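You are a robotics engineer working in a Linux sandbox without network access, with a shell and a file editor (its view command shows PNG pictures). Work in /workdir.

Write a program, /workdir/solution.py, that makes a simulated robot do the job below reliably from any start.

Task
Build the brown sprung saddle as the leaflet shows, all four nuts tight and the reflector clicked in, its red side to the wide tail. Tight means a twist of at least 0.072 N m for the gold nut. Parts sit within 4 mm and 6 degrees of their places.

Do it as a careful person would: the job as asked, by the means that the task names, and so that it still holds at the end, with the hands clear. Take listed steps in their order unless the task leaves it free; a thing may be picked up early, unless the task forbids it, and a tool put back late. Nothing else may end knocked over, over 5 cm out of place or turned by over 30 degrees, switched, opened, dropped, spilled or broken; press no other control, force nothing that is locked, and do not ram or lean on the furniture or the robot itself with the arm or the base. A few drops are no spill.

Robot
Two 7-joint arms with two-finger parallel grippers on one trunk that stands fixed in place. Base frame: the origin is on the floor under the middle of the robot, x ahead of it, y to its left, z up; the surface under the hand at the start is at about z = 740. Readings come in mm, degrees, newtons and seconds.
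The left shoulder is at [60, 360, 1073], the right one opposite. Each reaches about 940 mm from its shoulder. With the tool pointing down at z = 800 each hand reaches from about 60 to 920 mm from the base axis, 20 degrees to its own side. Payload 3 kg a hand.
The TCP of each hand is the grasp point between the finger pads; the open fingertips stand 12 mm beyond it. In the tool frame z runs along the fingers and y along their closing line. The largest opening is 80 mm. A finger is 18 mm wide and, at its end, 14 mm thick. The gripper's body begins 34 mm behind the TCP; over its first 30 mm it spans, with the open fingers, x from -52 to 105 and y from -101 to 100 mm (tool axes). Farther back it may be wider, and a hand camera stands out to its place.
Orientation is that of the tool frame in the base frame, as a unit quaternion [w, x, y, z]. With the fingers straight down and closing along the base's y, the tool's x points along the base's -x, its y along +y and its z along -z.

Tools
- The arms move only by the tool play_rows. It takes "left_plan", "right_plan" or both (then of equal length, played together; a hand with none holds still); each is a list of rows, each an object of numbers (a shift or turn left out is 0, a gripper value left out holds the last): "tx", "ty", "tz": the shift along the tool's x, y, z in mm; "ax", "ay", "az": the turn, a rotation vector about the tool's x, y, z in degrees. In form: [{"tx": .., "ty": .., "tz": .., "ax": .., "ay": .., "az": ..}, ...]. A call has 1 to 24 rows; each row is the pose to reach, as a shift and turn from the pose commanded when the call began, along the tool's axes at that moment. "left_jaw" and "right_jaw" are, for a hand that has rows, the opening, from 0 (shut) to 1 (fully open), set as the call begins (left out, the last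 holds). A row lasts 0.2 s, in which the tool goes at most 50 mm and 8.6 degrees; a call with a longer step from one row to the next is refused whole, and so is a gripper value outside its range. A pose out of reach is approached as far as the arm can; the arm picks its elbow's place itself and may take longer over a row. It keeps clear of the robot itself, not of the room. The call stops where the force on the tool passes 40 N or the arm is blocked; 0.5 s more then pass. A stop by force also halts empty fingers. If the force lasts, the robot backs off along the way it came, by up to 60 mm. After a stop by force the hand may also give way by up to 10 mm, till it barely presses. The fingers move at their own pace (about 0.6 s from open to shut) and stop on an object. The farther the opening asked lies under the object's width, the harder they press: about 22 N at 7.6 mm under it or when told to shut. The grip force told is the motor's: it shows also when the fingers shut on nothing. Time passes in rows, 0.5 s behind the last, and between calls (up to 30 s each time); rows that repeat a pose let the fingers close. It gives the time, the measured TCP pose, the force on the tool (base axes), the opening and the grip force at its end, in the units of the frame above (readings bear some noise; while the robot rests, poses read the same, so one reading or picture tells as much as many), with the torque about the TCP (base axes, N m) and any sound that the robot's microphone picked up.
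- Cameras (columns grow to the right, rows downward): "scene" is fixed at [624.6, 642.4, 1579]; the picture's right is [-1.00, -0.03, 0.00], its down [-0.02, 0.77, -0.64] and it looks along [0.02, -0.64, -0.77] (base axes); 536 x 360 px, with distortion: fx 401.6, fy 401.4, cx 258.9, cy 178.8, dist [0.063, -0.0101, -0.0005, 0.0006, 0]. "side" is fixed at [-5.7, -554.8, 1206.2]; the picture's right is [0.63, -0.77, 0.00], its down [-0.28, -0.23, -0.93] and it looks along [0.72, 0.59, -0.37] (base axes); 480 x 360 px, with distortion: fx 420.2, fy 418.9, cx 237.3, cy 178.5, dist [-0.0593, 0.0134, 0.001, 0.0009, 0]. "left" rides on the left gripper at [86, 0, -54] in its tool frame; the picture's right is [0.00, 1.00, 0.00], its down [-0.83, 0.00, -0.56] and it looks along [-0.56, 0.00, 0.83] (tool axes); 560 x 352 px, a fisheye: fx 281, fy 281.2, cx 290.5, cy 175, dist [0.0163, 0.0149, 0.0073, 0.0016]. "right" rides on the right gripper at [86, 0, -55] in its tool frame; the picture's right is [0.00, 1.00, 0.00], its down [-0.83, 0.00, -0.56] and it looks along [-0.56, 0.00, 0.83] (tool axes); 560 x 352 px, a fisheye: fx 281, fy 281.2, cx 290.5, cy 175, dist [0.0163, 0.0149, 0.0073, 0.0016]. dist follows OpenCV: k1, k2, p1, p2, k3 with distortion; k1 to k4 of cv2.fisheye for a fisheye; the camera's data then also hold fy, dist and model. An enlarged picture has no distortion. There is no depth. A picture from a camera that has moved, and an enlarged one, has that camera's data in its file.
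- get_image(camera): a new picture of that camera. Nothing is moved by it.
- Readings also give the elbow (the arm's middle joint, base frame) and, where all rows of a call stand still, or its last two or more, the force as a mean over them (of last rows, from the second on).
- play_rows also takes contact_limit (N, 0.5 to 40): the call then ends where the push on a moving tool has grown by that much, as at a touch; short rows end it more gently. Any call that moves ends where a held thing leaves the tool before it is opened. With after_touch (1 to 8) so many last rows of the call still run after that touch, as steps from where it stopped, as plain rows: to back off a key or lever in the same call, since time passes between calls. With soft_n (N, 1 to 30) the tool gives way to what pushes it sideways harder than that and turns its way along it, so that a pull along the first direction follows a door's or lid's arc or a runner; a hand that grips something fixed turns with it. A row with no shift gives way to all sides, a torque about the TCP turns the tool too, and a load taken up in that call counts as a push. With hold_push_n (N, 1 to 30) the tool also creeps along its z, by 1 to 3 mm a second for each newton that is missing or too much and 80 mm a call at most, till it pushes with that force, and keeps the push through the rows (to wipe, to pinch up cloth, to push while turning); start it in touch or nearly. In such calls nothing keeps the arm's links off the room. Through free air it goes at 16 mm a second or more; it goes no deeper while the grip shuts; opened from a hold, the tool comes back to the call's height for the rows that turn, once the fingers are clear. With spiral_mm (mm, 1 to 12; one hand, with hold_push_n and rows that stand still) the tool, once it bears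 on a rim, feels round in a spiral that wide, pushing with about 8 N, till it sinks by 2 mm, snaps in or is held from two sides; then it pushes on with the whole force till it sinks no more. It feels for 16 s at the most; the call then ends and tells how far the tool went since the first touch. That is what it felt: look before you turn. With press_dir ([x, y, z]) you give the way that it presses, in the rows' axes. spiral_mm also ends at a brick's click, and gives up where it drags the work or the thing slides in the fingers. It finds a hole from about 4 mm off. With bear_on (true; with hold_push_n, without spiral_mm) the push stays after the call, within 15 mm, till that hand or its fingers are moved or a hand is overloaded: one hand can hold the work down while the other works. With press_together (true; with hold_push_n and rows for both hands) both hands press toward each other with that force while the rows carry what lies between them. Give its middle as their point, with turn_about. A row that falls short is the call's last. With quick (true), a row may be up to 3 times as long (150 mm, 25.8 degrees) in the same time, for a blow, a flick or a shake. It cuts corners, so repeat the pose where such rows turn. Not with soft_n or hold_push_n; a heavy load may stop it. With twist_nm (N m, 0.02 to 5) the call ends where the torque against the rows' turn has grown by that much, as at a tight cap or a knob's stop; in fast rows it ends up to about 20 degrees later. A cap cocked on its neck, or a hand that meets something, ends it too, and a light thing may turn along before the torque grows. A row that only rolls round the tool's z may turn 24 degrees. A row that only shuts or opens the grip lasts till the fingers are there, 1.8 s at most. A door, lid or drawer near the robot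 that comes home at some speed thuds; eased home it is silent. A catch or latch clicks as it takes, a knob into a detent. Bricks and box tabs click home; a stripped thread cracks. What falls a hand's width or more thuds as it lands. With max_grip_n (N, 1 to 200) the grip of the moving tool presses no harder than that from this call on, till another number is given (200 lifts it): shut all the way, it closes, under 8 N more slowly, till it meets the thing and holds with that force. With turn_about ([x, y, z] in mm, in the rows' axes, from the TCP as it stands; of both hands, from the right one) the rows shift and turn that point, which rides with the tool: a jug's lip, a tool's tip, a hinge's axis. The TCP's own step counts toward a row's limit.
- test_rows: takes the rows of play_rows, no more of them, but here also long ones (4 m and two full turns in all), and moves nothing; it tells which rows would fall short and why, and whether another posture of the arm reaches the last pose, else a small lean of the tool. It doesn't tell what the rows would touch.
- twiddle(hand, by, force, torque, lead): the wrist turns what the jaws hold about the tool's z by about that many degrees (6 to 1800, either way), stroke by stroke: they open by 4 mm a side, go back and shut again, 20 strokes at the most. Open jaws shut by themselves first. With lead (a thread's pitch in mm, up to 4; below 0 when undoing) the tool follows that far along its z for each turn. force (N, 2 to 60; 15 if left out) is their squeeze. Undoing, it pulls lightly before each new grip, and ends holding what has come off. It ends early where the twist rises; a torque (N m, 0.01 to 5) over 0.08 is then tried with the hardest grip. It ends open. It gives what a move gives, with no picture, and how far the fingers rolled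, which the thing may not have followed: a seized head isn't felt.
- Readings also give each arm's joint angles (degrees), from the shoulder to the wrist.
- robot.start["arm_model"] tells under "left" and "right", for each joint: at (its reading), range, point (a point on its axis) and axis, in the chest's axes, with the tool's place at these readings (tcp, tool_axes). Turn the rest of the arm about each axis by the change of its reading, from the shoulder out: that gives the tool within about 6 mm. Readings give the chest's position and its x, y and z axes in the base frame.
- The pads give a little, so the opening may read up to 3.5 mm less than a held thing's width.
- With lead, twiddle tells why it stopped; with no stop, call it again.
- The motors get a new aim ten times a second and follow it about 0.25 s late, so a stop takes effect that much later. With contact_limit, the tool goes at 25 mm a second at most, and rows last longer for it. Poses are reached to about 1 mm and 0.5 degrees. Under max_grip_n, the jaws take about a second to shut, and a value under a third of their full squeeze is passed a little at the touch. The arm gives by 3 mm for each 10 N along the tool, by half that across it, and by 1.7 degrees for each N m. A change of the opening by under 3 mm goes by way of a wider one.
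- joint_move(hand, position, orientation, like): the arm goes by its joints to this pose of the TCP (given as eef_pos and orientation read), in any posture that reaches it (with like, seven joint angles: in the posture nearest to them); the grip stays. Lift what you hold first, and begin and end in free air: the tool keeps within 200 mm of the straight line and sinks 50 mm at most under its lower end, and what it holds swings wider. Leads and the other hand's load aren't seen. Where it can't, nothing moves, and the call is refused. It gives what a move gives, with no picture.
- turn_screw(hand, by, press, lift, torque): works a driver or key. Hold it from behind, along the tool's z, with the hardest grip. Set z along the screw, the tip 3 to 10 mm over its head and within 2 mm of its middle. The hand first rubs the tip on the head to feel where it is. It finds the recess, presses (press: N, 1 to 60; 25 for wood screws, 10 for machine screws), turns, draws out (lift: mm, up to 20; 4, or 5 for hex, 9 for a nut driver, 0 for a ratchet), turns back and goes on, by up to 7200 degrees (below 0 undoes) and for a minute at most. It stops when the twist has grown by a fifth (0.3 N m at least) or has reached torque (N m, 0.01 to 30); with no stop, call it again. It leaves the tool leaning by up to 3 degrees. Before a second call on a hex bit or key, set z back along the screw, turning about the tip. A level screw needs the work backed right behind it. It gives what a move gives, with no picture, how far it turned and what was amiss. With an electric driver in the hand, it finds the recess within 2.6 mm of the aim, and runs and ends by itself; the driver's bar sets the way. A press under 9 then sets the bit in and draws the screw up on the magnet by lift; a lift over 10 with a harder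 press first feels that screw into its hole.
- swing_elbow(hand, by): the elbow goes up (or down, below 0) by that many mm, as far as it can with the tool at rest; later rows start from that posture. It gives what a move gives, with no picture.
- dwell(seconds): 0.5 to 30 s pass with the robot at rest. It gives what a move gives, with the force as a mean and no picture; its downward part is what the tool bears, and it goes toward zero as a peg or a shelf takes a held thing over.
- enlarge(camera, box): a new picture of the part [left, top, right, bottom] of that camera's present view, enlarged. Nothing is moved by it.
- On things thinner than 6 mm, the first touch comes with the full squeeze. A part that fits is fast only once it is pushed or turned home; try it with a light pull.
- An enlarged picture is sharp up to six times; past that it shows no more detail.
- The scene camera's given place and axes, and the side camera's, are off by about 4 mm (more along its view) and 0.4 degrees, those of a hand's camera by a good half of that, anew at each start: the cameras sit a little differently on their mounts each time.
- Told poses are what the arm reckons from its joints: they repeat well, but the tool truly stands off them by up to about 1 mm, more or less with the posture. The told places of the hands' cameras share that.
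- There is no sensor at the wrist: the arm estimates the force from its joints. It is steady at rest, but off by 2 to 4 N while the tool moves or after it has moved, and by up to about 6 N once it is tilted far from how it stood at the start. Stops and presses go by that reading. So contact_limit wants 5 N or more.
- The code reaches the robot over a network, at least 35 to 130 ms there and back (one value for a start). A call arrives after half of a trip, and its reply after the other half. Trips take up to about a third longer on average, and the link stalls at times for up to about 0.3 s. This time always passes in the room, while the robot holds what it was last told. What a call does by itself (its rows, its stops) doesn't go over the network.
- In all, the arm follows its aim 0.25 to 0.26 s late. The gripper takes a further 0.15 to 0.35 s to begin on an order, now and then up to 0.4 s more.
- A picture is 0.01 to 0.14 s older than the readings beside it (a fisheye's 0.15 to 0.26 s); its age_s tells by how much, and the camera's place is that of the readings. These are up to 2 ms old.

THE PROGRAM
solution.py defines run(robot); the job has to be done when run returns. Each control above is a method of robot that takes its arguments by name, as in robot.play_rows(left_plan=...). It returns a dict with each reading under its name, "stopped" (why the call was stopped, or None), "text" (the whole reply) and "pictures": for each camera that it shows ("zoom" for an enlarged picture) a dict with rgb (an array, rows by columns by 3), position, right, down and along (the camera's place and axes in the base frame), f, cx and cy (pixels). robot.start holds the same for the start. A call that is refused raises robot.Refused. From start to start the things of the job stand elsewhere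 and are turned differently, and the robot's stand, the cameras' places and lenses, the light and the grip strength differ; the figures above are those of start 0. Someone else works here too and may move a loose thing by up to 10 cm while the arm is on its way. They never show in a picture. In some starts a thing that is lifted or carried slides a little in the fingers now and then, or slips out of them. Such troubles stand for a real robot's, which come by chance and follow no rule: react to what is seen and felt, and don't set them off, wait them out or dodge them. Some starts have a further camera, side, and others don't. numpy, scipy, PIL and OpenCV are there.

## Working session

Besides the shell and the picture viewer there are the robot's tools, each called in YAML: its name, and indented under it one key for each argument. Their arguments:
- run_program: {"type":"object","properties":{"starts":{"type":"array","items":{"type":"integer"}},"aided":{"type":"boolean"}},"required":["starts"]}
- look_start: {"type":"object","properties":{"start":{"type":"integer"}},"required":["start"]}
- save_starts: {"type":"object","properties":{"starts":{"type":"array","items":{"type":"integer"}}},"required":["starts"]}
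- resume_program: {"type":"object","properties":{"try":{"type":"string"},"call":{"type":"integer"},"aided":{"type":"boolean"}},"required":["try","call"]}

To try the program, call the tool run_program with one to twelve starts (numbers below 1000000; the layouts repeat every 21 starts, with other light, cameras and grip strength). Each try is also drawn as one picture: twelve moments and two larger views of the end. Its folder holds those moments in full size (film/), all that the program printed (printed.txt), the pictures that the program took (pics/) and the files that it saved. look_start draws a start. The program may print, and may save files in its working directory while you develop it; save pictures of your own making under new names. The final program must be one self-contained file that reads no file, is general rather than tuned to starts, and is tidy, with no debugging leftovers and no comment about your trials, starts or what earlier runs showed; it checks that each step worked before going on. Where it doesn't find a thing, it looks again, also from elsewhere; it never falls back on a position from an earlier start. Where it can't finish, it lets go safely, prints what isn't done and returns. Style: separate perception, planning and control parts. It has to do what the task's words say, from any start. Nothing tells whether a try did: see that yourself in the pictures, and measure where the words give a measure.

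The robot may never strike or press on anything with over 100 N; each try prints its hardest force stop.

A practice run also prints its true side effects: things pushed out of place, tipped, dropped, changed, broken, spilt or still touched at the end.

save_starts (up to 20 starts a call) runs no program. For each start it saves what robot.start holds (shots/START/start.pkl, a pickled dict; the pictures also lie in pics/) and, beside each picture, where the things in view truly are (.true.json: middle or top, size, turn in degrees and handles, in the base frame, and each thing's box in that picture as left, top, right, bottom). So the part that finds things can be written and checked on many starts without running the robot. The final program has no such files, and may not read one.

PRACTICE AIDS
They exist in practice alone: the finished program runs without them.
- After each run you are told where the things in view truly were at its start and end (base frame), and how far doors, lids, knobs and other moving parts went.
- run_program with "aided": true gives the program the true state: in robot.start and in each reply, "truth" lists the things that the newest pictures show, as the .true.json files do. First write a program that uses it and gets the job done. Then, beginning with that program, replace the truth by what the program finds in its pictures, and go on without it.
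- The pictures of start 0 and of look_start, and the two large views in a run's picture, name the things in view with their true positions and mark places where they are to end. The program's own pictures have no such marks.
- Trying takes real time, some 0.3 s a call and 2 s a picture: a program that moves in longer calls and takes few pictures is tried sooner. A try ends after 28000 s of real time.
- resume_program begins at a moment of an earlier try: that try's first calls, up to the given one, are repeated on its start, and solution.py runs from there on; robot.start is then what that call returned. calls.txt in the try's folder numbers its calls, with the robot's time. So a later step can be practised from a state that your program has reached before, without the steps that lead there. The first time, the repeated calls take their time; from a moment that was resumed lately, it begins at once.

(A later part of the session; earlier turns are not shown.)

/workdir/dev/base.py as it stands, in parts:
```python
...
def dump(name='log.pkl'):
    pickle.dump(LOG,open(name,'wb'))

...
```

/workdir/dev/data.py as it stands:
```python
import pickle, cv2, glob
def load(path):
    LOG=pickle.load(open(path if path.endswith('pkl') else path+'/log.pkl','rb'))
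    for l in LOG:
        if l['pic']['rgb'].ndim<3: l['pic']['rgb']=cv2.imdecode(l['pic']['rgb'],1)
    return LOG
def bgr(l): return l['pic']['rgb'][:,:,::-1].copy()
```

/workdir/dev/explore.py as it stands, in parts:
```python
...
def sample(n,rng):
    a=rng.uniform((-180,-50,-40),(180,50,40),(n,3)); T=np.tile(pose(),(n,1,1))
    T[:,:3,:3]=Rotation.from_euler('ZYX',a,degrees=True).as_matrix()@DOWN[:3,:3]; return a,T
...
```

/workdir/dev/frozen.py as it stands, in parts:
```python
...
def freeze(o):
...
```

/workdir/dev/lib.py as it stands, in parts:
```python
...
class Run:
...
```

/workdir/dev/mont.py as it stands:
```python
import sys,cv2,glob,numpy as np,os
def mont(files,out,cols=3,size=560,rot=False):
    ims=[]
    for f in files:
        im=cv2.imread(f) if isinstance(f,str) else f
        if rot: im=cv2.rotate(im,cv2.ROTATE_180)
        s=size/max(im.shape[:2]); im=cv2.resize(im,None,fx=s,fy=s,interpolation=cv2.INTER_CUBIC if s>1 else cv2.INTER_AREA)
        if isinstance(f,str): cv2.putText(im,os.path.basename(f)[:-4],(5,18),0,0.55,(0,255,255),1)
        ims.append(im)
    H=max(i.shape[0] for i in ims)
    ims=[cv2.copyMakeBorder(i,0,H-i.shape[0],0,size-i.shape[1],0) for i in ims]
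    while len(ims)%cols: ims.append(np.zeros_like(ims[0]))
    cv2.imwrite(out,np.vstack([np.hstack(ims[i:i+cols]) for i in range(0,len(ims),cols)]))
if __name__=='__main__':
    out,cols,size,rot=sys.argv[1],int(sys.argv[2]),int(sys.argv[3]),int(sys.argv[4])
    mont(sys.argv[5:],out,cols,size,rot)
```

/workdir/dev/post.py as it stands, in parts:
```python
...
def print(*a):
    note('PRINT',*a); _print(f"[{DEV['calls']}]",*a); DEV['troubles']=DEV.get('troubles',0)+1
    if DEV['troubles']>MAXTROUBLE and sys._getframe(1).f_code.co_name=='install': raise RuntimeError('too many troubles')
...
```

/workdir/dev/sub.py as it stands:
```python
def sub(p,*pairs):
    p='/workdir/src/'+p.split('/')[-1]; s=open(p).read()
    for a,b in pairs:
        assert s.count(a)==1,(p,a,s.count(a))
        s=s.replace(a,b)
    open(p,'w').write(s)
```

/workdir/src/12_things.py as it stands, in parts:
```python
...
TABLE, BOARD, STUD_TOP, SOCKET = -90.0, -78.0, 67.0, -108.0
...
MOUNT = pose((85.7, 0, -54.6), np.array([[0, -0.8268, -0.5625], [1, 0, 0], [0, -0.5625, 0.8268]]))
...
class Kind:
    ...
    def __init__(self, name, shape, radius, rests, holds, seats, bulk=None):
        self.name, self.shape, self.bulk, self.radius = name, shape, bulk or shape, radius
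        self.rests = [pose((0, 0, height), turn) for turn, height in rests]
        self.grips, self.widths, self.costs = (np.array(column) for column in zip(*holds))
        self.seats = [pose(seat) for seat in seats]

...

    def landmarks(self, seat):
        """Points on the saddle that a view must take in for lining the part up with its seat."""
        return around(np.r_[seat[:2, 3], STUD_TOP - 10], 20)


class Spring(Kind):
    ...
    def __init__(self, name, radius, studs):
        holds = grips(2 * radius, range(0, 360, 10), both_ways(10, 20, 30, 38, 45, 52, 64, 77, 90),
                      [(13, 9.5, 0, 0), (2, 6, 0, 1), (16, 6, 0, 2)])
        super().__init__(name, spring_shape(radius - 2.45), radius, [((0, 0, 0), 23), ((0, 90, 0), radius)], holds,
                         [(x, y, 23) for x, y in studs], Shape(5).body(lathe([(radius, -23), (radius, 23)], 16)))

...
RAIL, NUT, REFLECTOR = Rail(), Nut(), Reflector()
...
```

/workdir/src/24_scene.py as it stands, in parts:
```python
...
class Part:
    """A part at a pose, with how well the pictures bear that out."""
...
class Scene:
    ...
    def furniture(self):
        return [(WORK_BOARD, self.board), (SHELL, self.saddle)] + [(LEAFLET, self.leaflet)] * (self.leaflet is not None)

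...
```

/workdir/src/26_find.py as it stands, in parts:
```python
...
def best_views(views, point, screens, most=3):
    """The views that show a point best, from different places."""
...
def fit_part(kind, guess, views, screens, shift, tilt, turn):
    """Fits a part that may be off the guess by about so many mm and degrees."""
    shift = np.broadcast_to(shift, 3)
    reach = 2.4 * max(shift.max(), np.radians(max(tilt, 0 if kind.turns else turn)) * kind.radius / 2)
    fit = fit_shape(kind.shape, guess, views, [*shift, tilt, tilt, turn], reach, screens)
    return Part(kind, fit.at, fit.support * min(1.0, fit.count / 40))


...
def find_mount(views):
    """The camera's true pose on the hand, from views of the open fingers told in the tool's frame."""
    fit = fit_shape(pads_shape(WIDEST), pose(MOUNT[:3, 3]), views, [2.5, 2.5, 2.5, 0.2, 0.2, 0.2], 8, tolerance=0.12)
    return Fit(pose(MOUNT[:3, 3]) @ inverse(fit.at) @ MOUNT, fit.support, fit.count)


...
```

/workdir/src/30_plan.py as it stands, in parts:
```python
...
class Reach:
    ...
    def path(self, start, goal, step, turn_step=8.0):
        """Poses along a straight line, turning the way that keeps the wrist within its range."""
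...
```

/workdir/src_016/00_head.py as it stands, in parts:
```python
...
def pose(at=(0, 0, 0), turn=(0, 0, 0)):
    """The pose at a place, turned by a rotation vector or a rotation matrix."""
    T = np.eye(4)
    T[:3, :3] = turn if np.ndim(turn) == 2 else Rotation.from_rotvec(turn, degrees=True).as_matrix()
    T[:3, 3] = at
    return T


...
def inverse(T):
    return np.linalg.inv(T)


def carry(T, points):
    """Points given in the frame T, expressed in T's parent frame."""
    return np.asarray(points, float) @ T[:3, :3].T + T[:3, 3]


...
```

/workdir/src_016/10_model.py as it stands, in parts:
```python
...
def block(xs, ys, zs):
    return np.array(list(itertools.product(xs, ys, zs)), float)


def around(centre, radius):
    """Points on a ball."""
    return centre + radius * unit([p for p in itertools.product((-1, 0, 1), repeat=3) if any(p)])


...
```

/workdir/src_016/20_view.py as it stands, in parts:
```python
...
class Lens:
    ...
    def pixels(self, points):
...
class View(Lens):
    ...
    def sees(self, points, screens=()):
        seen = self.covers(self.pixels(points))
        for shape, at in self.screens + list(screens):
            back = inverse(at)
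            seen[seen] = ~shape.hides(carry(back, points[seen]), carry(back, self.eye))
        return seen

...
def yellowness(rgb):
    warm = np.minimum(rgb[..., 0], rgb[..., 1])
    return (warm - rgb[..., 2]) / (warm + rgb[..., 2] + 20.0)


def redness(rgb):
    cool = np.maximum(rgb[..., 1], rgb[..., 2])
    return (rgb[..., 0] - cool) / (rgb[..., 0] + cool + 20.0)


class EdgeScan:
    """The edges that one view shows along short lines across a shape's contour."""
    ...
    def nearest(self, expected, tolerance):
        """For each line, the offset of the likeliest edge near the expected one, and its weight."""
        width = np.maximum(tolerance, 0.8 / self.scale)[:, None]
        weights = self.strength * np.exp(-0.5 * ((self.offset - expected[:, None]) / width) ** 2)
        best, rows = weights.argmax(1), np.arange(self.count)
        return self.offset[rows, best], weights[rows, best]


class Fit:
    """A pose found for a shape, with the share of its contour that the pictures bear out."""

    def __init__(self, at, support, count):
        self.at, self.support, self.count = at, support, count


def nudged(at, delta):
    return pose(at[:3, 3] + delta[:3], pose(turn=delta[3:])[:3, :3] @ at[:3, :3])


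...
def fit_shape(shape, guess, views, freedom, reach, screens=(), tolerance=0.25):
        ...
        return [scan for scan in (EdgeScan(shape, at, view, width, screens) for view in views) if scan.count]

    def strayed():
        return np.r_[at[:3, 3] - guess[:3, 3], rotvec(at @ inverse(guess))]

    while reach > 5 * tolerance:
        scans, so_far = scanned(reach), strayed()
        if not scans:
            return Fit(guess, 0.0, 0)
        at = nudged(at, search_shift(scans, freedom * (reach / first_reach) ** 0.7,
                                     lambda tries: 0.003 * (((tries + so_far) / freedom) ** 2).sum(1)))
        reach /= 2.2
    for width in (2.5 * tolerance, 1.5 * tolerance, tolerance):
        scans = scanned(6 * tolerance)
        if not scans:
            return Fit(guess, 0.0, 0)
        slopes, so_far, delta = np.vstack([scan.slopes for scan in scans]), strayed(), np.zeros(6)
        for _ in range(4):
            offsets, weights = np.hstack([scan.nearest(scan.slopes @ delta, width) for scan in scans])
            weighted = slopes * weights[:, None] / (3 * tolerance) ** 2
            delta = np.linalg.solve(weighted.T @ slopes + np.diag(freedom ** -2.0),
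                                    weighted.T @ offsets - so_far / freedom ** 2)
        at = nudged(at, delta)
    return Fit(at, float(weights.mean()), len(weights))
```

View /tmp/a.png

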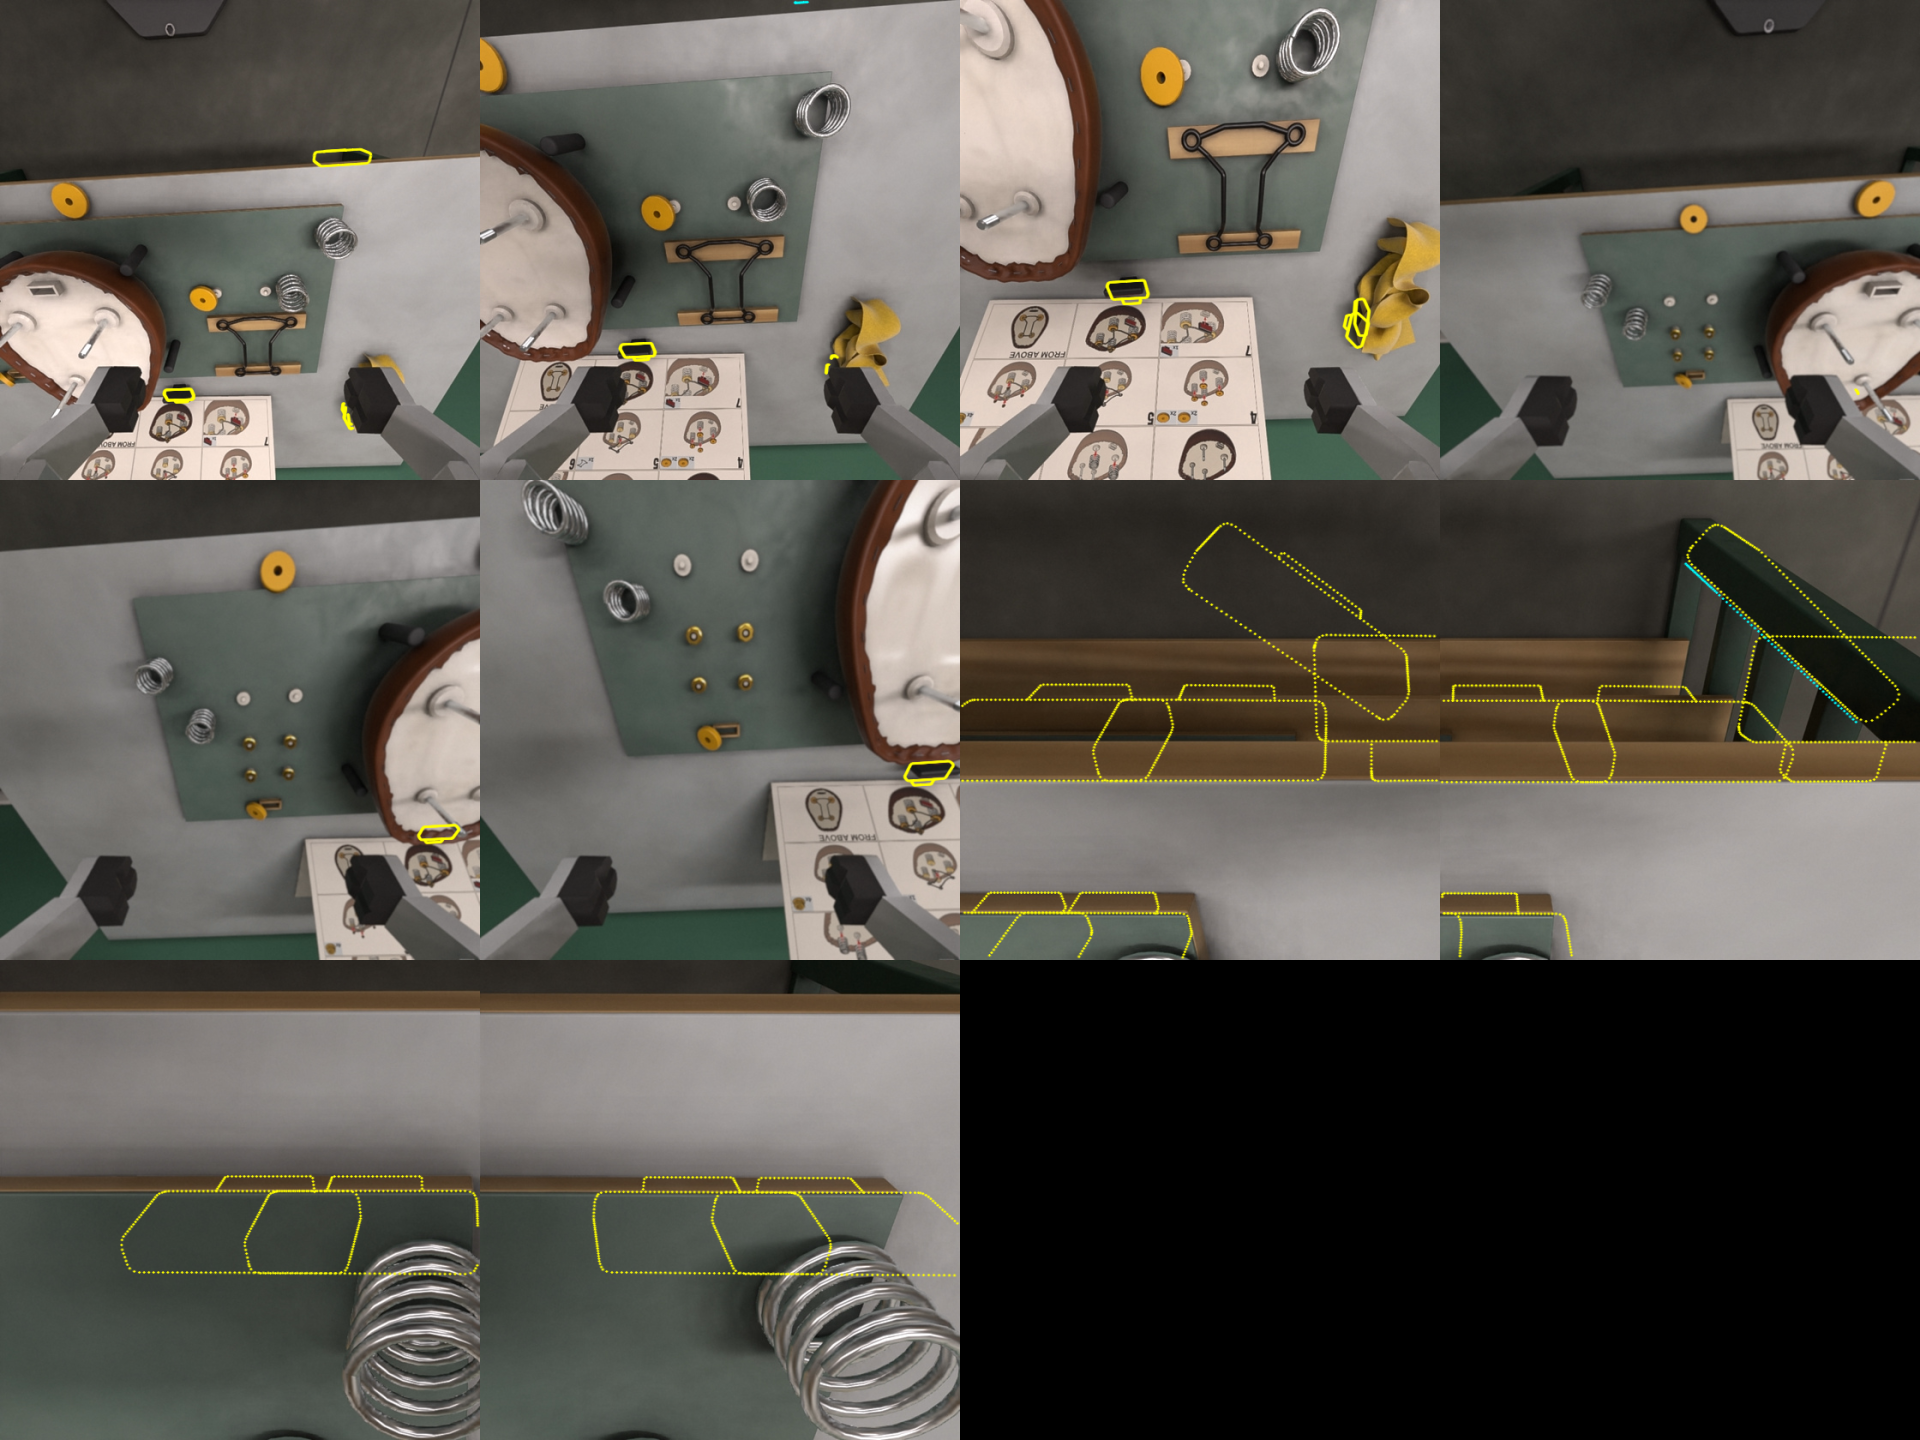

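```bash
cd /workdir; cat src/10_model.py | sed -n 1,142p; cat > /tmp/f1.py <<'E'
import sys; sys.path.insert(0,'dev')
from lib import *
import scipy.linalg
def feats(p,V,screens):
    scans=[s for s in (EdgeScan(p.kind.shape,p.at,v,1.5,screens) for v in V) if s.count]
    if not scans: return None
    w=np.hstack([s.nearest(np.zeros(s.count),0.25)[1] for s in scans]); n=np.vstack([s.slopes[:,:3] for s in scans])@p.at[:3,:3]
    ends=np.abs(n[:,1])>0.7
    pts=carry(p.at,block((0,),(-20,-10,0,10,20),(-2,6,14)))
    cols=[]
    for v in V:
        s=v.sees(pts,screens)
        if s.any(): cols.append(v.sample(v.pixels(pts[s])[None],1)[0])
    c=np.vstack(cols) if cols else np.zeros((1,3))
    return w.mean(),w[ends].sum()/(ends.sum()+10),ends.sum(),np.median(c,0).round(),np.median(redness(c)),np.median(yellowness(c))
for run in ['015_start5','015_start3','016_start0','016_start3','016_start5','016_start7','017_start10','017_start8','020_start2','020_start8']:
    R=Run(run); TT=[t for m in R.log for t in m['truth'] or [] if t['name']=='tail reflector']
    for k,m in enumerate(R.log):
        if m['f']!='spot_parts': continue
        e=R[k]; sc,V=e['args'][:2]
        for p in e['out']:
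            if p.kind is REFLECTOR:
                d=min(np.linalg.norm(p.at[:3,3]-t['centre']) for t in TT) if TT else -1
                scr=sc.furniture()[1:]
                f=feats(p,best_views(V,p.at[:3,3],scr),scr)
                if f: print('TRUE ' if d<20 else 'false',run,k,m['by'],f'd {d:.0f} sup {p.support:.2f} now {f[0]:.2f} ends {f[1]:.2f} n {f[2]} rgb {f[3]} red {f[4]:.2f} yel {f[5]:.2f}')
    del R
E
OMP_NUM_THREADS=1 python3 /tmp/f1.py | sort > /tmp/f1.txt; grep -c . /tmp/f1.txt; grep TRUE /tmp/f1.txt; grep false /tmp/f1.txt | sort -k8 -n -r | head -50
```

```text
# ======================================================================================================================
# Shapes: what the things look like, as edges that a camera can find
# ======================================================================================================================

ANY, YELLOW, DARK, RED, BRIGHT, SHINY = range(6)  # how a thing looks, and so what lies on the inner side of its edges


def ring(radius, z, sides=32, centre=(0, 0), phase=0.0):
    a = np.radians(phase) + np.arange(sides) * 2 * np.pi / sides
    return np.c_[centre[0] + radius * np.cos(a), centre[1] + radius * np.sin(a), np.full(sides, float(z))]


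def lathe(profile, sides=32, centre=(0, 0)):
    """The corners of a turned body, from (radius, height) pairs."""
    return np.vstack([ring(r, z, sides, centre) for r, z in profile])


def block(xs, ys, zs):
    return np.array(list(itertools.product(xs, ys, zs)), float)


def around(centre, radius):
    """Points on a ball."""
    return centre + radius * unit([p for p in itertools.product((-1, 0, 1), repeat=3) if any(p)])


def along(a, b, spacing):
    n = max(1, int(round(np.linalg.norm(b - a) / spacing)))
    return a + np.outer((np.arange(n) + 0.5) / n, b - a)


def faces_of(corners):
    """The distinct face planes of the corners' convex hull, as outward normal and offset."""
    return np.unique(np.round(ConvexHull(corners).equations, 5), axis=0)


def behind_faces(planes, points, eye, slack=0.15):
    """Which points are hidden from the eye by the convex body with these face planes."""
    start = points @ planes[:, :3].T + planes[:, 3] + slack
    rate = (eye - points) @ planes[:, :3].T
    t = -start / np.where(np.abs(rate) < 1e-9, 1e-9, rate)
    enter = np.where(rate < 0, t, 0).max(1)
    leave = np.where(rate >= 0, t, 1).min(1)
    return np.maximum(enter, 0) < np.minimum(leave, 1)


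def off_segment(points, a, b):
    """How far each point lies from the segment between a and b."""
    share = np.clip((points - a) @ (b - a) / ((b - a) @ (b - a)), 0, 1)
    return np.linalg.norm(points - a - np.outer(share, b - a), axis=1)


class Shape:
    """A thing made of convex bodies, lines drawn on them and round wires."""

    def __init__(self, spacing):
        self.spacing = spacing
        self.edges = np.empty((0, 14))  # point, tangent, the two faces' normals, kind as outline, kind as crease
        self.wires = np.empty((0, 8))  # point, tangent, radius, kind
        self.bodies = []  # the face planes and the corners of each

    def _add(self, a, b, n1, n2, outline, crease):
        points = along(a, b, self.spacing)
        rest = np.r_[unit(b - a), n1, n2, outline, crease]
        self.edges = np.vstack([self.edges, np.c_[points, np.tile(rest, (len(points), 1))]])

    def body(self, corners, outline=-1, crease=-1, keep=None):
        """Adds a convex body, with edges of the given kinds (-1 for none) wherever keep accepts their middle."""
        hull = ConvexHull(corners)
        self.bodies.append((faces_of(corners), corners))
        for i, (simplex, neighbours) in enumerate(zip(hull.simplices, hull.neighbors)):
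            for k, j in enumerate(neighbours):
                n1, n2 = hull.equations[i, :3], hull.equations[j, :3]
                a, b = corners[np.delete(simplex, k)]
                if j > i and n1 @ n2 < 0.99999 and max(outline, crease) >= 0 and (keep is None or keep((a + b) / 2)):
                    self._add(a, b, n1, n2, outline, crease if n1 @ n2 < 0.82 else -1)
        return self

    def line(self, points, facing, kind=ANY, closed=True):
        """Adds a line on a face; seen from that face's side, the inner side lies to the left of its run."""
        points = np.asarray(points, float)
        for a, b in list(zip(points, np.roll(points, -1, 0)))[:None if closed else -1]:
            outward = 0.01 * unit(np.cross(b - a, facing))
            self._add(a, b, facing + outward, facing + outward, -1, kind)
        return self

    def wire(self, points, radius, kind=ANY):
        for a, b in zip(points[:-1], points[1:]):
            middles = along(np.asarray(a, float), np.asarray(b, float), self.spacing)
            rest = np.r_[unit(np.subtract(b, a)), radius, kind]
            self.wires = np.vstack([self.wires, np.c_[middles, np.tile(rest, (len(middles), 1))]])
        return self

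    def corners(self):
        return np.vstack([corners for _, corners in self.bodies] + [self.wires[:, :3]])

    def balls(self):
        """The middle and radius of a ball round each body."""
        middles = [corners.mean(0) for _, corners in self.bodies]
        radii = [np.linalg.norm(corners - m, axis=1).max() for (_, corners), m in zip(self.bodies, middles)]
        return np.reshape(middles, (-1, 3)), np.array(radii)

    def hides(self, points, eye):
        """Which points this shape hides from the eye; all in the shape's own frame."""
        hidden = np.zeros(len(points), bool)
        if not len(points):
            return hidden
        middle = points.mean(0)
        spread = np.linalg.norm(points - middle, axis=1).max()
        for k in np.flatnonzero(off_segment(self.balls[0], middle, eye) < self.balls[1] + spread):
            hidden |= behind_faces(self.bodies[k][0], points, eye)
        wires = self.wires[off_segment(self.wires[:, :3], middle, eye) < self.wires[:, 6] + spread]
        if len(wires):
            rays, centres = unit(points - eye), wires[:, :3] - eye
            depth = rays @ centres.T
            miss = (centres ** 2).sum(1) - depth ** 2
            nearer = depth < np.linalg.norm(points - eye, axis=1)[:, None] - wires[:, 6]
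            hidden |= (nearer & (miss < (0.9 * wires[:, 6]) ** 2)).any(1)
        return hidden

    def contour(self, eye):
        """The edges seen from the eye: points, tangents, outward normals across the line of sight, and kinds."""
        E, W = self.edges, self.wires
        sight = eye - E[:, :3]
        front1, front2 = (E[:, 6:9] * sight).sum(1) > 0, (E[:, 9:12] * sight).sum(1) > 0
        kinds = np.where(front1 != front2, E[:, 12], np.where(front1, E[:, 13], -1))
        E, sight, kinds = E[kinds >= 0], sight[kinds >= 0], kinds[kinds >= 0]
        normals = unit(np.cross(E[:, 3:6], sight))
        mean = E[:, 6:9] + E[:, 9:12]
        drawn = (E[:, 6:9] == E[:, 9:12]).all(1, keepdims=True)
        outward = np.where(drawn, np.cross(E[:, 3:6], sight), mean)
        normals *= np.sign((normals * outward).sum(1))[:, None]
        W = np.vstack([W, W * [1, 1, 1, -1, -1, -1, 1, 1]])
        across = unit(np.cross(W[:, 3:6], eye - W[:, :3]))
        points = np.vstack([E[:, :3], W[:, :3] + across * W[:, 6:7]])
        tangents, normals = np.vstack([E[:, 3:6], W[:, 3:6]]), np.vstack([normals, across])
        kinds = np.r_[kinds, W[:, 7]].astype(int)
        seen = ~self.hides(points, eye)
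        return points[seen], tangents[seen], normals[seen], kinds[seen]
478
TRUE  015_start3 5 _chart d 2 sup 0.78 now 0.77 ends 0.71 n 49 rgb [27. 30. 33.] red -0.08 yel -0.08
TRUE  015_start3 71 inspect d 8 sup 0.27 now 0.27 ends 0.39 n 112 rgb [16. 20. 22.] red -0.09 yel -0.09
TRUE  015_start5 103 _chart d 0 sup 0.61 now 0.61 ends 0.62 n 231 rgb [44. 31. 30.] red 0.02 yel 0.01
TRUE  015_start5 104 _chart d 1 sup 0.45 now 0.45 ends 0.62 n 121 rgb [56. 43. 42.] red 0.04 yel 0.01
TRUE  015_start5 5 _chart d 13 sup 0.40 now 0.41 ends 0.33 n 60 rgb [29. 32. 27.] red -0.03 yel 0.02
TRUE  015_start5 64 _chart d 1 sup 0.62 now 0.62 ends 0.65 n 231 rgb [42. 25. 24.] red 0.02 yel 0.01
TRUE  015_start5 65 _chart d 7 sup 0.41 now 0.29 ends 0.42 n 55 rgb [59. 28. 24.] red 0.28 yel 0.05
TRUE  015_start5 71 _chart d 1 sup 0.61 now 0.60 ends 0.61 n 231 rgb [42. 24. 23.] red 0.02 yel 0.00
TRUE  015_start5 75 _chart d 1 sup 0.42 now 0.42 ends 0.55 n 121 rgb [50. 40. 40.] red 0.05 yel 0.01
TRUE  015_start5 80 _chart d 0 sup 0.60 now 0.59 ends 0.60 n 231 rgb [43. 27. 26.] red 0.02 yel 0.01
TRUE  015_start5 81 _chart d 1 sup 0.44 now 0.44 ends 0.58 n 121 rgb [59. 51. 50.] red 0.04 yel 0.01
TRUE  015_start5 85 _chart d 1 sup 0.61 now 0.61 ends 0.63 n 231 rgb [47. 30. 29.] red 0.02 yel 0.01
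TRUE  015_start5 89 _chart d 11 sup 0.41 now 0.40 ends 0.31 n 83 rgb [32. 24. 20.] red 0.05 yel 0.06
TRUE  015_start5 94 _chart d 0 sup 0.60 now 0.61 ends 0.64 n 231 rgb [41. 28. 26.] red 0.02 yel 0.01
TRUE  015_start5 95 _chart d 11 sup 0.43 now 0.41 ends 0.28 n 85 rgb [36. 26. 23.] red 0.06 yel 0.05
TRUE  015_start5 97 _chart d 1 sup 0.60 now 0.60 ends 0.61 n 231 rgb [43. 31. 29.] red 0.02 yel 0.01
TRUE  015_start5 98 _chart d 14 sup 0.41 now 0.41 ends 0.26 n 76 rgb [29. 31. 26.] red -0.02 yel 0.03
TRUE  016_start0 134 inspect d 4 sup 0.64 now 0.43 ends 0.37 n 116 rgb [168.  37.  31.] red 0.58 yel 0.04
TRUE  016_start0 209 inspect d 1 sup 0.63 now 0.49 ends 0.52 n 134 rgb [72. 50. 51.] red -0.04 yel -0.04
TRUE  016_start3 254 inspect d 1 sup 0.72 now 0.72 ends 0.78 n 111 rgb [18. 22. 22.] red -0.08 yel -0.08
TRUE  016_start3 5 _chart d 14 sup 0.47 now 0.47 ends 0.21 n 45 rgb [28. 31. 34.] red -0.08 yel -0.08
TRUE  016_start5 199 inspect d 1 sup 0.58 now 0.58 ends 0.70 n 183 rgb [58. 17. 13.] red 0.49 yel 0.07
TRUE  016_start5 5 _chart d 13 sup 0.41 now 0.40 ends 0.31 n 52 rgb [29. 31. 27.] red -0.02 yel 0.03
TRUE  016_start7 192 _chart d 2 sup 0.65 now 0.65 ends 0.61 n 202 rgb [54. 38. 34.] red 0.02 yel 0.04
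TRUE  016_start7 200 _chart d 2 sup 0.65 now 0.64 ends 0.64 n 170 rgb [46. 38. 34.] red 0.03 yel 0.04
TRUE  016_start7 219 _chart d 2 sup 0.70 now 0.70 ends 0.71 n 202 rgb [47. 36. 34.] red 0.03 yel 0.04
TRUE  016_start7 243 _chart d 3 sup 0.67 now 0.67 ends 0.69 n 171 rgb [49. 37. 34.] red 0.03 yel 0.04
TRUE  016_start7 257 _chart d 3 sup 0.57 now 0.57 ends 0.47 n 201 rgb [48. 37. 33.] red 0.02 yel 0.04
TRUE  016_start7 263 _chart d 2 sup 0.66 now 0.66 ends 0.67 n 170 rgb [46. 36. 33.] red 0.03 yel 0.04
TRUE  016_start7 277 _chart d 2 sup 0.66 now 0.66 ends 0.68 n 201 rgb [54. 37. 33.] red 0.02 yel 0.04
TRUE  016_start7 288 _chart d 3 sup 0.66 now 0.66 ends 0.65 n 171 rgb [49. 33. 29.] red 0.02 yel 0.05
TRUE  017_start10 132 _chart d 2 sup 0.56 now 0.56 ends 0.59 n 130 rgb [83. 63. 59.] red 0.06 yel -0.01
TRUE  017_start10 143 _chart d 1 sup 0.66 now 0.58 ends 0.62 n 336 rgb [186.  62.  58.] red 0.42 yel 0.02
TRUE  017_start10 154 _chart d 1 sup 0.59 now 0.59 ends 0.78 n 202 rgb [78. 55. 52.] red 0.01 yel -0.00
TRUE  017_start10 171 _chart d 2 sup 0.58 now 0.58 ends 0.59 n 127 rgb [86. 65. 63.] red 0.04 yel -0.01
TRUE  017_start10 191 _chart d 1 sup 0.58 now 0.58 ends 0.75 n 202 rgb [78. 56. 53.] red 0.02 yel -0.01
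TRUE  017_start10 200 _chart d 2 sup 0.55 now 0.55 ends 0.61 n 128 rgb [82. 64. 67.] red 0.06 yel -0.01
TRUE  017_start10 225 _chart d 2 sup 0.59 now 0.59 ends 0.76 n 201 rgb [81. 50. 49.] red 0.01 yel -0.01
TRUE  017_start10 241 _chart d 2 sup 0.57 now 0.56 ends 0.58 n 125 rgb [83. 67. 69.] red 0.05 yel -0.01
TRUE  017_start10 259 _chart d 2 sup 0.58 now 0.58 ends 0.75 n 201 rgb [83. 58. 55.] red 0.01 yel -0.01
TRUE  017_start10 276 _chart d 2 sup 0.57 now 0.57 ends 0.59 n 135 rgb [82. 64. 65.] red 0.05 yel -0.01
TRUE  017_start10 285 _chart d 1 sup 0.66 now 0.58 ends 0.63 n 337 rgb [188.  63.  61.] red 0.44 yel 0.02
TRUE  017_start10 296 _chart d 2 sup 0.58 now 0.59 ends 0.75 n 202 rgb [78. 54. 54.] red 0.02 yel -0.01
TRUE  017_start10 317 _chart d 2 sup 0.56 now 0.56 ends 0.61 n 129 rgb [79. 65. 67.] red 0.05 yel -0.01
TRUE  017_start10 339 _chart d 2 sup 0.59 now 0.59 ends 0.78 n 202 rgb [78. 50. 48.] red 0.01 yel -0.01
TRUE  017_start10 36 _chart d 1 sup 0.58 now 0.58 ends 0.76 n 201 rgb [80. 57. 54.] red 0.02 yel -0.01
TRUE  017_start8 169 _chart d 1 sup 0.52 now 0.37 ends 0.40 n 186 rgb [70. 43. 39.] red 0.07 yel 0.04
TRUE  017_start8 170 _chart d 2 sup 0.52 now 0.43 ends 0.43 n 103 rgb [81. 40. 34.] red 0.37 yel 0.06
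TRUE  017_start8 185 inspect d 10 sup 0.55 now 0.54 ends 0.28 n 66 rgb [34. 31. 26.] red 0.04 yel 0.06
TRUE  017_start8 189 _chart d 12 sup 0.53 now 0.41 ends 0.45 n 390 rgb [117.  26.  16.] red 0.55 yel 0.14
TRUE  017_start8 199 _chart d 2 sup 0.49 now 0.41 ends 0.40 n 103 rgb [85. 39. 34.] red 0.39 yel 0.06
TRUE  017_start8 216 _chart d 14 sup 0.53 now 0.40 ends 0.45 n 390 rgb [126.  28.  19.] red 0.55 yel 0.13
TRUE  017_start8 229 _chart d 2 sup 0.49 now 0.41 ends 0.45 n 103 rgb [88. 34. 29.] red 0.38 yel 0.06
TRUE  017_start8 238 _chart d 13 sup 0.54 now 0.41 ends 0.46 n 389 rgb [122.  26.  17.] red 0.56 yel 0.14
TRUE  017_start8 254 _chart d 2 sup 0.55 now 0.45 ends 0.37 n 103 rgb [87. 37. 31.] red 0.37 yel 0.07
TRUE  017_start8 267 _chart d 15 sup 0.55 now 0.41 ends 0.45 n 389 rgb [123.  28.  19.] red 0.56 yel 0.13
TRUE  017_start8 272 _chart d 2 sup 0.56 now 0.43 ends 0.33 n 95 rgb [72. 38. 35.] red 0.05 yel 0.04
TRUE  017_start8 275 _chart d 2 sup 0.46 now 0.40 ends 0.43 n 103 rgb [83. 37. 32.] red 0.38 yel 0.06
TRUE  017_start8 288 _chart d 13 sup 0.54 now 0.42 ends 0.45 n 389 rgb [129.  29.  19.] red 0.54 yel 0.14
TRUE  017_start8 298 _chart d 3 sup 0.57 now 0.44 ends 0.35 n 104 rgb [68. 38. 34.] red 0.05 yel 0.04
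TRUE  017_start8 301 _chart d 2 sup 0.49 now 0.41 ends 0.44 n 102 rgb [86. 36. 32.] red 0.38 yel 0.07
TRUE  017_start8 5 _chart d 13 sup 0.51 now 0.40 ends 0.43 n 389 rgb [120.  26.  17.] red 0.55 yel 0.13
TRUE  020_start2 230 inspect d 1 sup 0.68 now 0.68 ends 0.73 n 114 rgb [19. 18. 18.] red 0.03 yel 0.00
TRUE  020_start2 230 inspect d 16 sup 0.41 now 0.41 ends 0.29 n 110 rgb [18. 17. 17.] red 0.02 yel 0.00
TRUE  020_start2 5 _chart d 16 sup 0.42 now 0.41 ends 0.28 n 197 rgb [38. 35. 35.] red 0.02 yel 0.00
TRUE  020_start8 14 inspect d 6 sup 0.40 now 0.27 ends 0.00 n 1 rgb [98. 26. 17.] red 0.56 yel 0.12
TRUE  020_start8 5 _chart d 13 sup 0.52 now 0.40 ends 0.44 n 390 rgb [121.  25.  17.] red 0.55 yel 0.13
false 017_start10 146 inspect d 558 sup 0.77 now 0.77 ends 0.25 n 19 rgb [140. 114. 100.] red 0.08 yel 0.05
false 017_start10 279 inspect d 557 sup 0.76 now 0.76 ends 0.23 n 18 rgb [133. 110.  96.] red 0.08 yel 0.05
false 017_start10 185 inspect d 557 sup 0.76 now 0.76 ends 0.22 n 18 rgb [136. 112.  98.] red 0.09 yel 0.05
false 017_start10 135 inspect d 558 sup 0.72 now 0.72 ends 0.24 n 20 rgb [135. 111.  97.] red 0.09 yel 0.06
false 017_start10 272 inspect d 556 sup 0.70 now 0.70 ends 0.24 n 25 rgb [142. 116. 102.] red 0.08 yel 0.05
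false 017_start10 196 inspect d 558 sup 0.69 now 0.68 ends 0.23 n 27 rgb [141. 115. 101.] red 0.09 yel 0.05
false 017_start10 167 inspect d 558 sup 0.69 now 0.69 ends 0.26 n 26 rgb [140. 114. 100.] red 0.09 yel 0.05
false 017_start10 212 inspect d 557 sup 0.68 now 0.69 ends 0.21 n 25 rgb [129. 105.  93.] red 0.08 yel 0.05
false 020_start2 26 inspect d 419 sup 0.67 now 0.54 ends 0.02 n 27 rgb [ 98. 107.  98.] red -0.04 yel -0.00
false 020_start2 196 inspect d 361 sup 0.62 now 0.49 ends 0.01 n 97 rgb [84. 92. 85.] red -0.05 yel -0.01
false 017_start10 237 inspect d 558 sup 0.62 now 0.62 ends 0.30 n 23 rgb [217. 206. 199.] red 0.03 yel 0.02
false 020_start2 230 inspect d 49 sup 0.61 now 0.15 ends 0.00 n 0 rgb [17. 16. 16.] red 0.03 yel 0.00
false 017_start10 313 inspect d 556 sup 0.61 now 0.52 ends 0.15 n 41 rgb [137. 120. 110.] red 0.06 yel 0.04
false 020_start2 94 inspect d 464 sup 0.56 now 0.48 ends 0.14 n 21 rgb [42. 40. 36.] red 0.02 yel 0.04
false 020_start2 131 inspect d 383 sup 0.56 now 0.56 ends 0.03 n 41 rgb [ 98. 108.  98.] red -0.05 yel -0.00
false 020_start2 47 inspect d 399 sup 0.55 now 0.55 ends 0.02 n 31 rgb [ 97. 110. 100.] red -0.06 yel -0.01
false 016_start3 94 _chart d 267 sup 0.55 now 0.39 ends 0.12 n 16 rgb [54. 66. 64.] red -0.07 yel -0.05
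false 017_start8 5 _chart d 145 sup 0.54 now 0.43 ends 0.17 n 46 rgb [66. 63. 51.] red 0.02 yel 0.08
false 016_start3 5 _chart d 365 sup 0.54 now 0.54 ends 0.12 n 16 rgb [22. 23. 17.] red -0.03 yel 0.05
false 016_start3 48 inspect d 271 sup 0.54 now 0.42 ends 0.09 n 86 rgb [117. 102.  74.] red 0.08 yel 0.15
false 020_start8 5 _chart d 140 sup 0.53 now 0.39 ends 0.13 n 48 rgb [66. 63. 53.] red 0.02 yel 0.08
false 020_start2 26 inspect d 440 sup 0.53 now 0.54 ends 0.12 n 78 rgb [88. 99. 91.] red -0.04 yel -0.01
false 017_start8 229 _chart d 660 sup 0.53 now 0.54 ends 0.27 n 22 rgb [81. 69. 45.] red 0.07 yel 0.21
false 020_start2 131 inspect d 401 sup 0.51 now 0.52 ends 0.01 n 100 rgb [ 97. 108.  98.] red -0.05 yel -0.01
false 017_start8 189 _chart d 139 sup 0.51 now 0.40 ends 0.13 n 45 rgb [62. 59. 49.] red 0.02 yel 0.08
false 017_start10 132 _chart d 575 sup 0.51 now 0.47 ends 0.22 n 31 rgb [145. 120. 106.] red 0.09 yel 0.06
false 015_start5 65 _chart d 743 sup 0.50 now 0.48 ends 0.00 n 0 rgb [51. 48. 32.] red 0.03 yel 0.12
false 017_start8 212 inspect d 130 sup 0.49 now 0.31 ends 0.10 n 7 rgb [63. 63. 53.] red 0.00 yel 0.07
false 017_start10 317 _chart d 795 sup 0.49 now 0.46 ends 0.26 n 22 rgb [90. 75. 56.] red 0.07 yel 0.18
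false 017_start10 285 _chart d 833 sup 0.49 now 0.50 ends 0.27 n 15 rgb [84. 74. 46.] red 0.05 yel 0.15
false 017_start10 276 _chart d 797 sup 0.49 now 0.49 ends 0.19 n 38 rgb [86. 73. 47.] red 0.07 yel 0.18
false 017_start10 241 _chart d 797 sup 0.49 now 0.50 ends 0.24 n 22 rgb [89. 75. 46.] red 0.08 yel 0.19
false 020_start2 5 _chart d 492 sup 0.48 now 0.47 ends 0.04 n 18 rgb [32. 31. 26.] red 0.01 yel 0.05
false 017_start8 5 _chart d 653 sup 0.48 now 0.49 ends 0.44 n 138 rgb [94. 74. 24.] red 0.10 yel 0.41
false 017_start8 170 _chart d 661 sup 0.48 now 0.45 ends 0.29 n 17 rgb [81. 68. 41.] red 0.07 yel 0.22
false 017_start10 326 _chart d 834 sup 0.48 now 0.50 ends 0.21 n 7 rgb [89. 79. 52.] red 0.05 yel 0.14
false 017_start10 171 _chart d 797 sup 0.48 now 0.43 ends 0.20 n 48 rgb [85. 72. 50.] red 0.07 yel 0.17
false 017_start10 171 _chart d 574 sup 0.48 now 0.47 ends 0.12 n 38 rgb [143. 118. 104.] red 0.09 yel 0.06
false 016_start7 257 _chart d 351 sup 0.48 now 0.30 ends 0.00 n 7 rgb [43. 47. 38.] red -0.04 yel 0.05
false 015_start5 95 _chart d 743 sup 0.48 now 0.48 ends 0.27 n 22 rgb [36. 35. 28.] red 0.02 yel 0.10
false 017_start8 238 _chart d 660 sup 0.47 now 0.40 ends 0.18 n 22 rgb [106.  87.  47.] red 0.08 yel 0.30
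false 017_start8 185 inspect d 134 sup 0.47 now 0.33 ends 0.14 n 7 rgb [67. 64. 51.] red 0.03 yel 0.09
false 017_start10 320 inspect d 481 sup 0.47 now 0.45 ends 0.01 n 26 rgb [208. 196. 190.] red 0.03 yel 0.02
false 017_start10 200 _chart d 795 sup 0.47 now 0.44 ends 0.30 n 38 rgb [89. 72. 50.] red 0.08 yel 0.18
false 017_start10 143 _chart d 837 sup 0.47 now 0.47 ends 0.26 n 22 rgb [84. 76. 55.] red 0.05 yel 0.14
false 016_start5 48 inspect d 307 sup 0.47 now 0.40 ends 0.03 n 34 rgb [ 9. 10.  8.] red -0.02 yel 0.03
false 016_start3 94 _chart d 268 sup 0.47 now 0.40 ends 0.12 n 16 rgb [43. 51. 48.] red -0.07 yel -0.06
false 020_start2 238 inspect d 49 sup 0.46 now 0.11 ends 0.08 n 31 rgb [21. 20. 20.] red 0.02 yel 0.00
false 020_start2 196 inspect d 372 sup 0.46 now 0.44 ends 0.01 n 102 rgb [ 93. 104.  95.] red -0.04 yel -0.00
false 020_start2 160 inspect d 482 sup 0.46 now 0.45 ends 0.01 n 23 rgb [37. 34. 29.] red -0.07 yel 0.02
```

```bash
cd /workdir; cat dev/sub.py; python3 - <<'E'
import sys; sys.path.insert(0,'dev')
from sub import sub
sub('20_view.py',
('''    def __init__(self, at, support, count):
        self.at, self.support, self.count = at, support, count
''','''    def __init__(self, at, weights=np.zeros(1), normals=np.zeros((1, 3))):
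        self.at, self.weights, self.normals = at, weights, normals
        self.support = float(weights.mean())

    def support_facing(self, way):
        """The same share for the edges that face along a way; a few edges count for little."""
        facing_ = np.abs(self.normals @ way) > 0.7
        return self.weights[facing_].sum() / (facing_.sum() + 12)
'''),
('''            return Fit(guess, 0.0, 0)
        at = nudged(at, search''','''            return Fit(guess)
        at = nudged(at, search'''),
('''            return Fit(guess, 0.0, 0)
        slopes,''','''            return Fit(guess)
        slopes,'''),
('return Fit(at, float(weights.mean()), len(weights))','return Fit(at, weights, slopes[:, :3])'))
sub('26_find.py',
('return Part(kind, fit.at, fit.support * min(1.0, fit.count / 40))','return Part(kind, fit.at, kind.support(fit))'),
('return Fit(pose(MOUNT[:3, 3]) @ inverse(fit.at) @ MOUNT, fit.support, fit.count)','return Fit(pose(MOUNT[:3, 3]) @ inverse(fit.at) @ MOUNT, fit.weights)'))
sub('12_things.py',
('''    def landmarks(self, seat):
        """Points on the saddle''','''    def support(self, fit):
        """How well a fit of its shape shows that the part is there."""
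        return fit.support * min(1.0, len(fit.weights) / 40)

    def landmarks(self, seat):
        """Points on the saddle'''),
('''    def landmarks(self, seat):
        return around(np.r_[SOCKET''','''    def support(self, fit):
        """Any straight dark edge bears its long sides out, so its ends have to show as well."""
        return min(fit.support, 1.1 * fit.support_facing(fit.at[:3, 1]))

    def landmarks(self, seat):
        return around(np.r_[SOCKET'''))
E
grep -n "count" dev/post.py dev/frozen.py
cat > dev/reflsets.py <<'E'
"""collects recorded spot_parts calls that show the reflector (or false ones) into /tmp/reflsets.pkl"""
import sys; sys.path.insert(0,'dev')
from lib import *
SETS={'015_start5':(5,64,65,75,89,95),'015_start3':(5,71),'016_start0':(5,134,209),'016_start3':(5,48,94,254),'016_start5':(5,48,199),'016_start7':(5,192,200),
 '017_start10':(5,36,132,143,146,237),'017_start8':(5,169,170,185,212,229),'020_start2':(5,26,94,131,196,230,238),'020_start8':(5,14)}
out=[]
for run,ks in SETS.items():
    R=Run(run)
    for k in ks:
        m=R.log[k]
        if m['f']!='spot_parts': print('skip',run,k); continue
        TT=[(abs(j-k),t) for j,n in enumerate(R.log) for t in n['truth'] or [] if t['name']=='tail reflector']
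        t=min(TT,key=lambda x:x[0])[1]
        a=R[k]['args']
        out.append((f'{run}#{k}',m['by'],freeze(list(a[:4]),pics:={}) if 0 else None,t,run,k))
    del R
pickle.dump(out,open('/tmp/reflsets.pkl','wb'))
E
cat dev/frozen.py
```

```text
def sub(p,*pairs):
    p='/workdir/src/'+p.split('/')[-1]; s=open(p).read()
    for a,b in pairs:
        assert s.count(a)==1,(p,a,s.count(a))
        s=s.replace(a,b)
    open(p,'w').write(s)
dev/post.py:47:    return f"moved {(r.at-sc.saddle)[:3,3]} {rotvec(r.at@inverse(sc.saddle))[2]:.1f} sup {r.support:.2f} n {r.count}"+(f" err {r.at[:3,3]-t[0]['centre']-[0,0,5]} yaw {rotvec(r.at)[2]:.1f}/{t[0]['yaw']+90}" if t else '')
PICS={}
def _shapes():
    d={n:globals()[n] for n in ('SHELL','RIM','STUDS_SHAPE','WORK_BOARD','LEAFLET')}
    for k in KINDS: d[k.name+'.shape']=k.shape; d[k.name+'.bulk']=k.bulk
    return d
_HANDS={}
def freeze(o):
    if isinstance(o,(list,tuple)): return type(o)(freeze(x) for x in o)
    if isinstance(o,dict): return {k:freeze(v) for k,v in o.items()}
    if isinstance(o,Kind): return {'@':'kind','name':o.name}
    if isinstance(o,Shape):
        for n,s in _shapes().items():
            if s is o: return {'@':'shape','name':n}
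        return {'@':'hand','opening':_HANDS.get(id(o),80)}
    if isinstance(o,View):
        p=o.picture
        if '#' not in p:
            p['#']=len(PICS); PICS[p['#']]=dict(p,rgb=cv2.imencode('.jpg',p['rgb'],[cv2.IMWRITE_JPEG_QUALITY,96,cv2.IMWRITE_JPEG_SAMPLING_FACTOR,0x111111])[1])
        return {'@':'view','frame':o.frame,'pic':p['#'],'screens':freeze(o.screens)}
    if isinstance(o,Scene): return {'@':'scene',**freeze({k:getattr(o,k) for k in('board','saddle','leaflet','loose','fitted')})}
    if isinstance(o,Arm): return {'@':'arm',**freeze({k:v for k,v in vars(o).items() if k not in('robot','camera')})}
    if type(o).__name__ in('Part','Fit','Pick','Strokes','Reach','Drag'): return {'@':'obj','cls':type(o).__name__,**freeze(vars(o))}
    if isinstance(o,Relief): return None
    return o
def thaw(o,pics=None):
    if isinstance(o,(list,tuple)): return type(o)(thaw(x,pics) for x in o)
    if not isinstance(o,dict): return o
    t=o.get('@'); d={k:thaw(v,pics) for k,v in o.items() if k!='@'}
    if t is None: return d
    if t=='kind': return [k for k in KINDS if k.name==d['name']][0]
    if t=='shape': return _shapes()[d['name']]
    if t=='hand': return hand_shape(d['opening'])
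    if t=='view':
        p=pics[d['pic']]
        if p['rgb'].ndim<3: p['rgb']=cv2.imdecode(p['rgb'],1)
        return View(d['frame'],p,d['screens'])
    if t=='scene':
        s=Scene(d['board'],d['leaflet']); vars(s).update(d); return s
    x=object.__new__(Arm if t=='arm' else globals()[d.pop('cls')]); vars(x).update(d); return x
```

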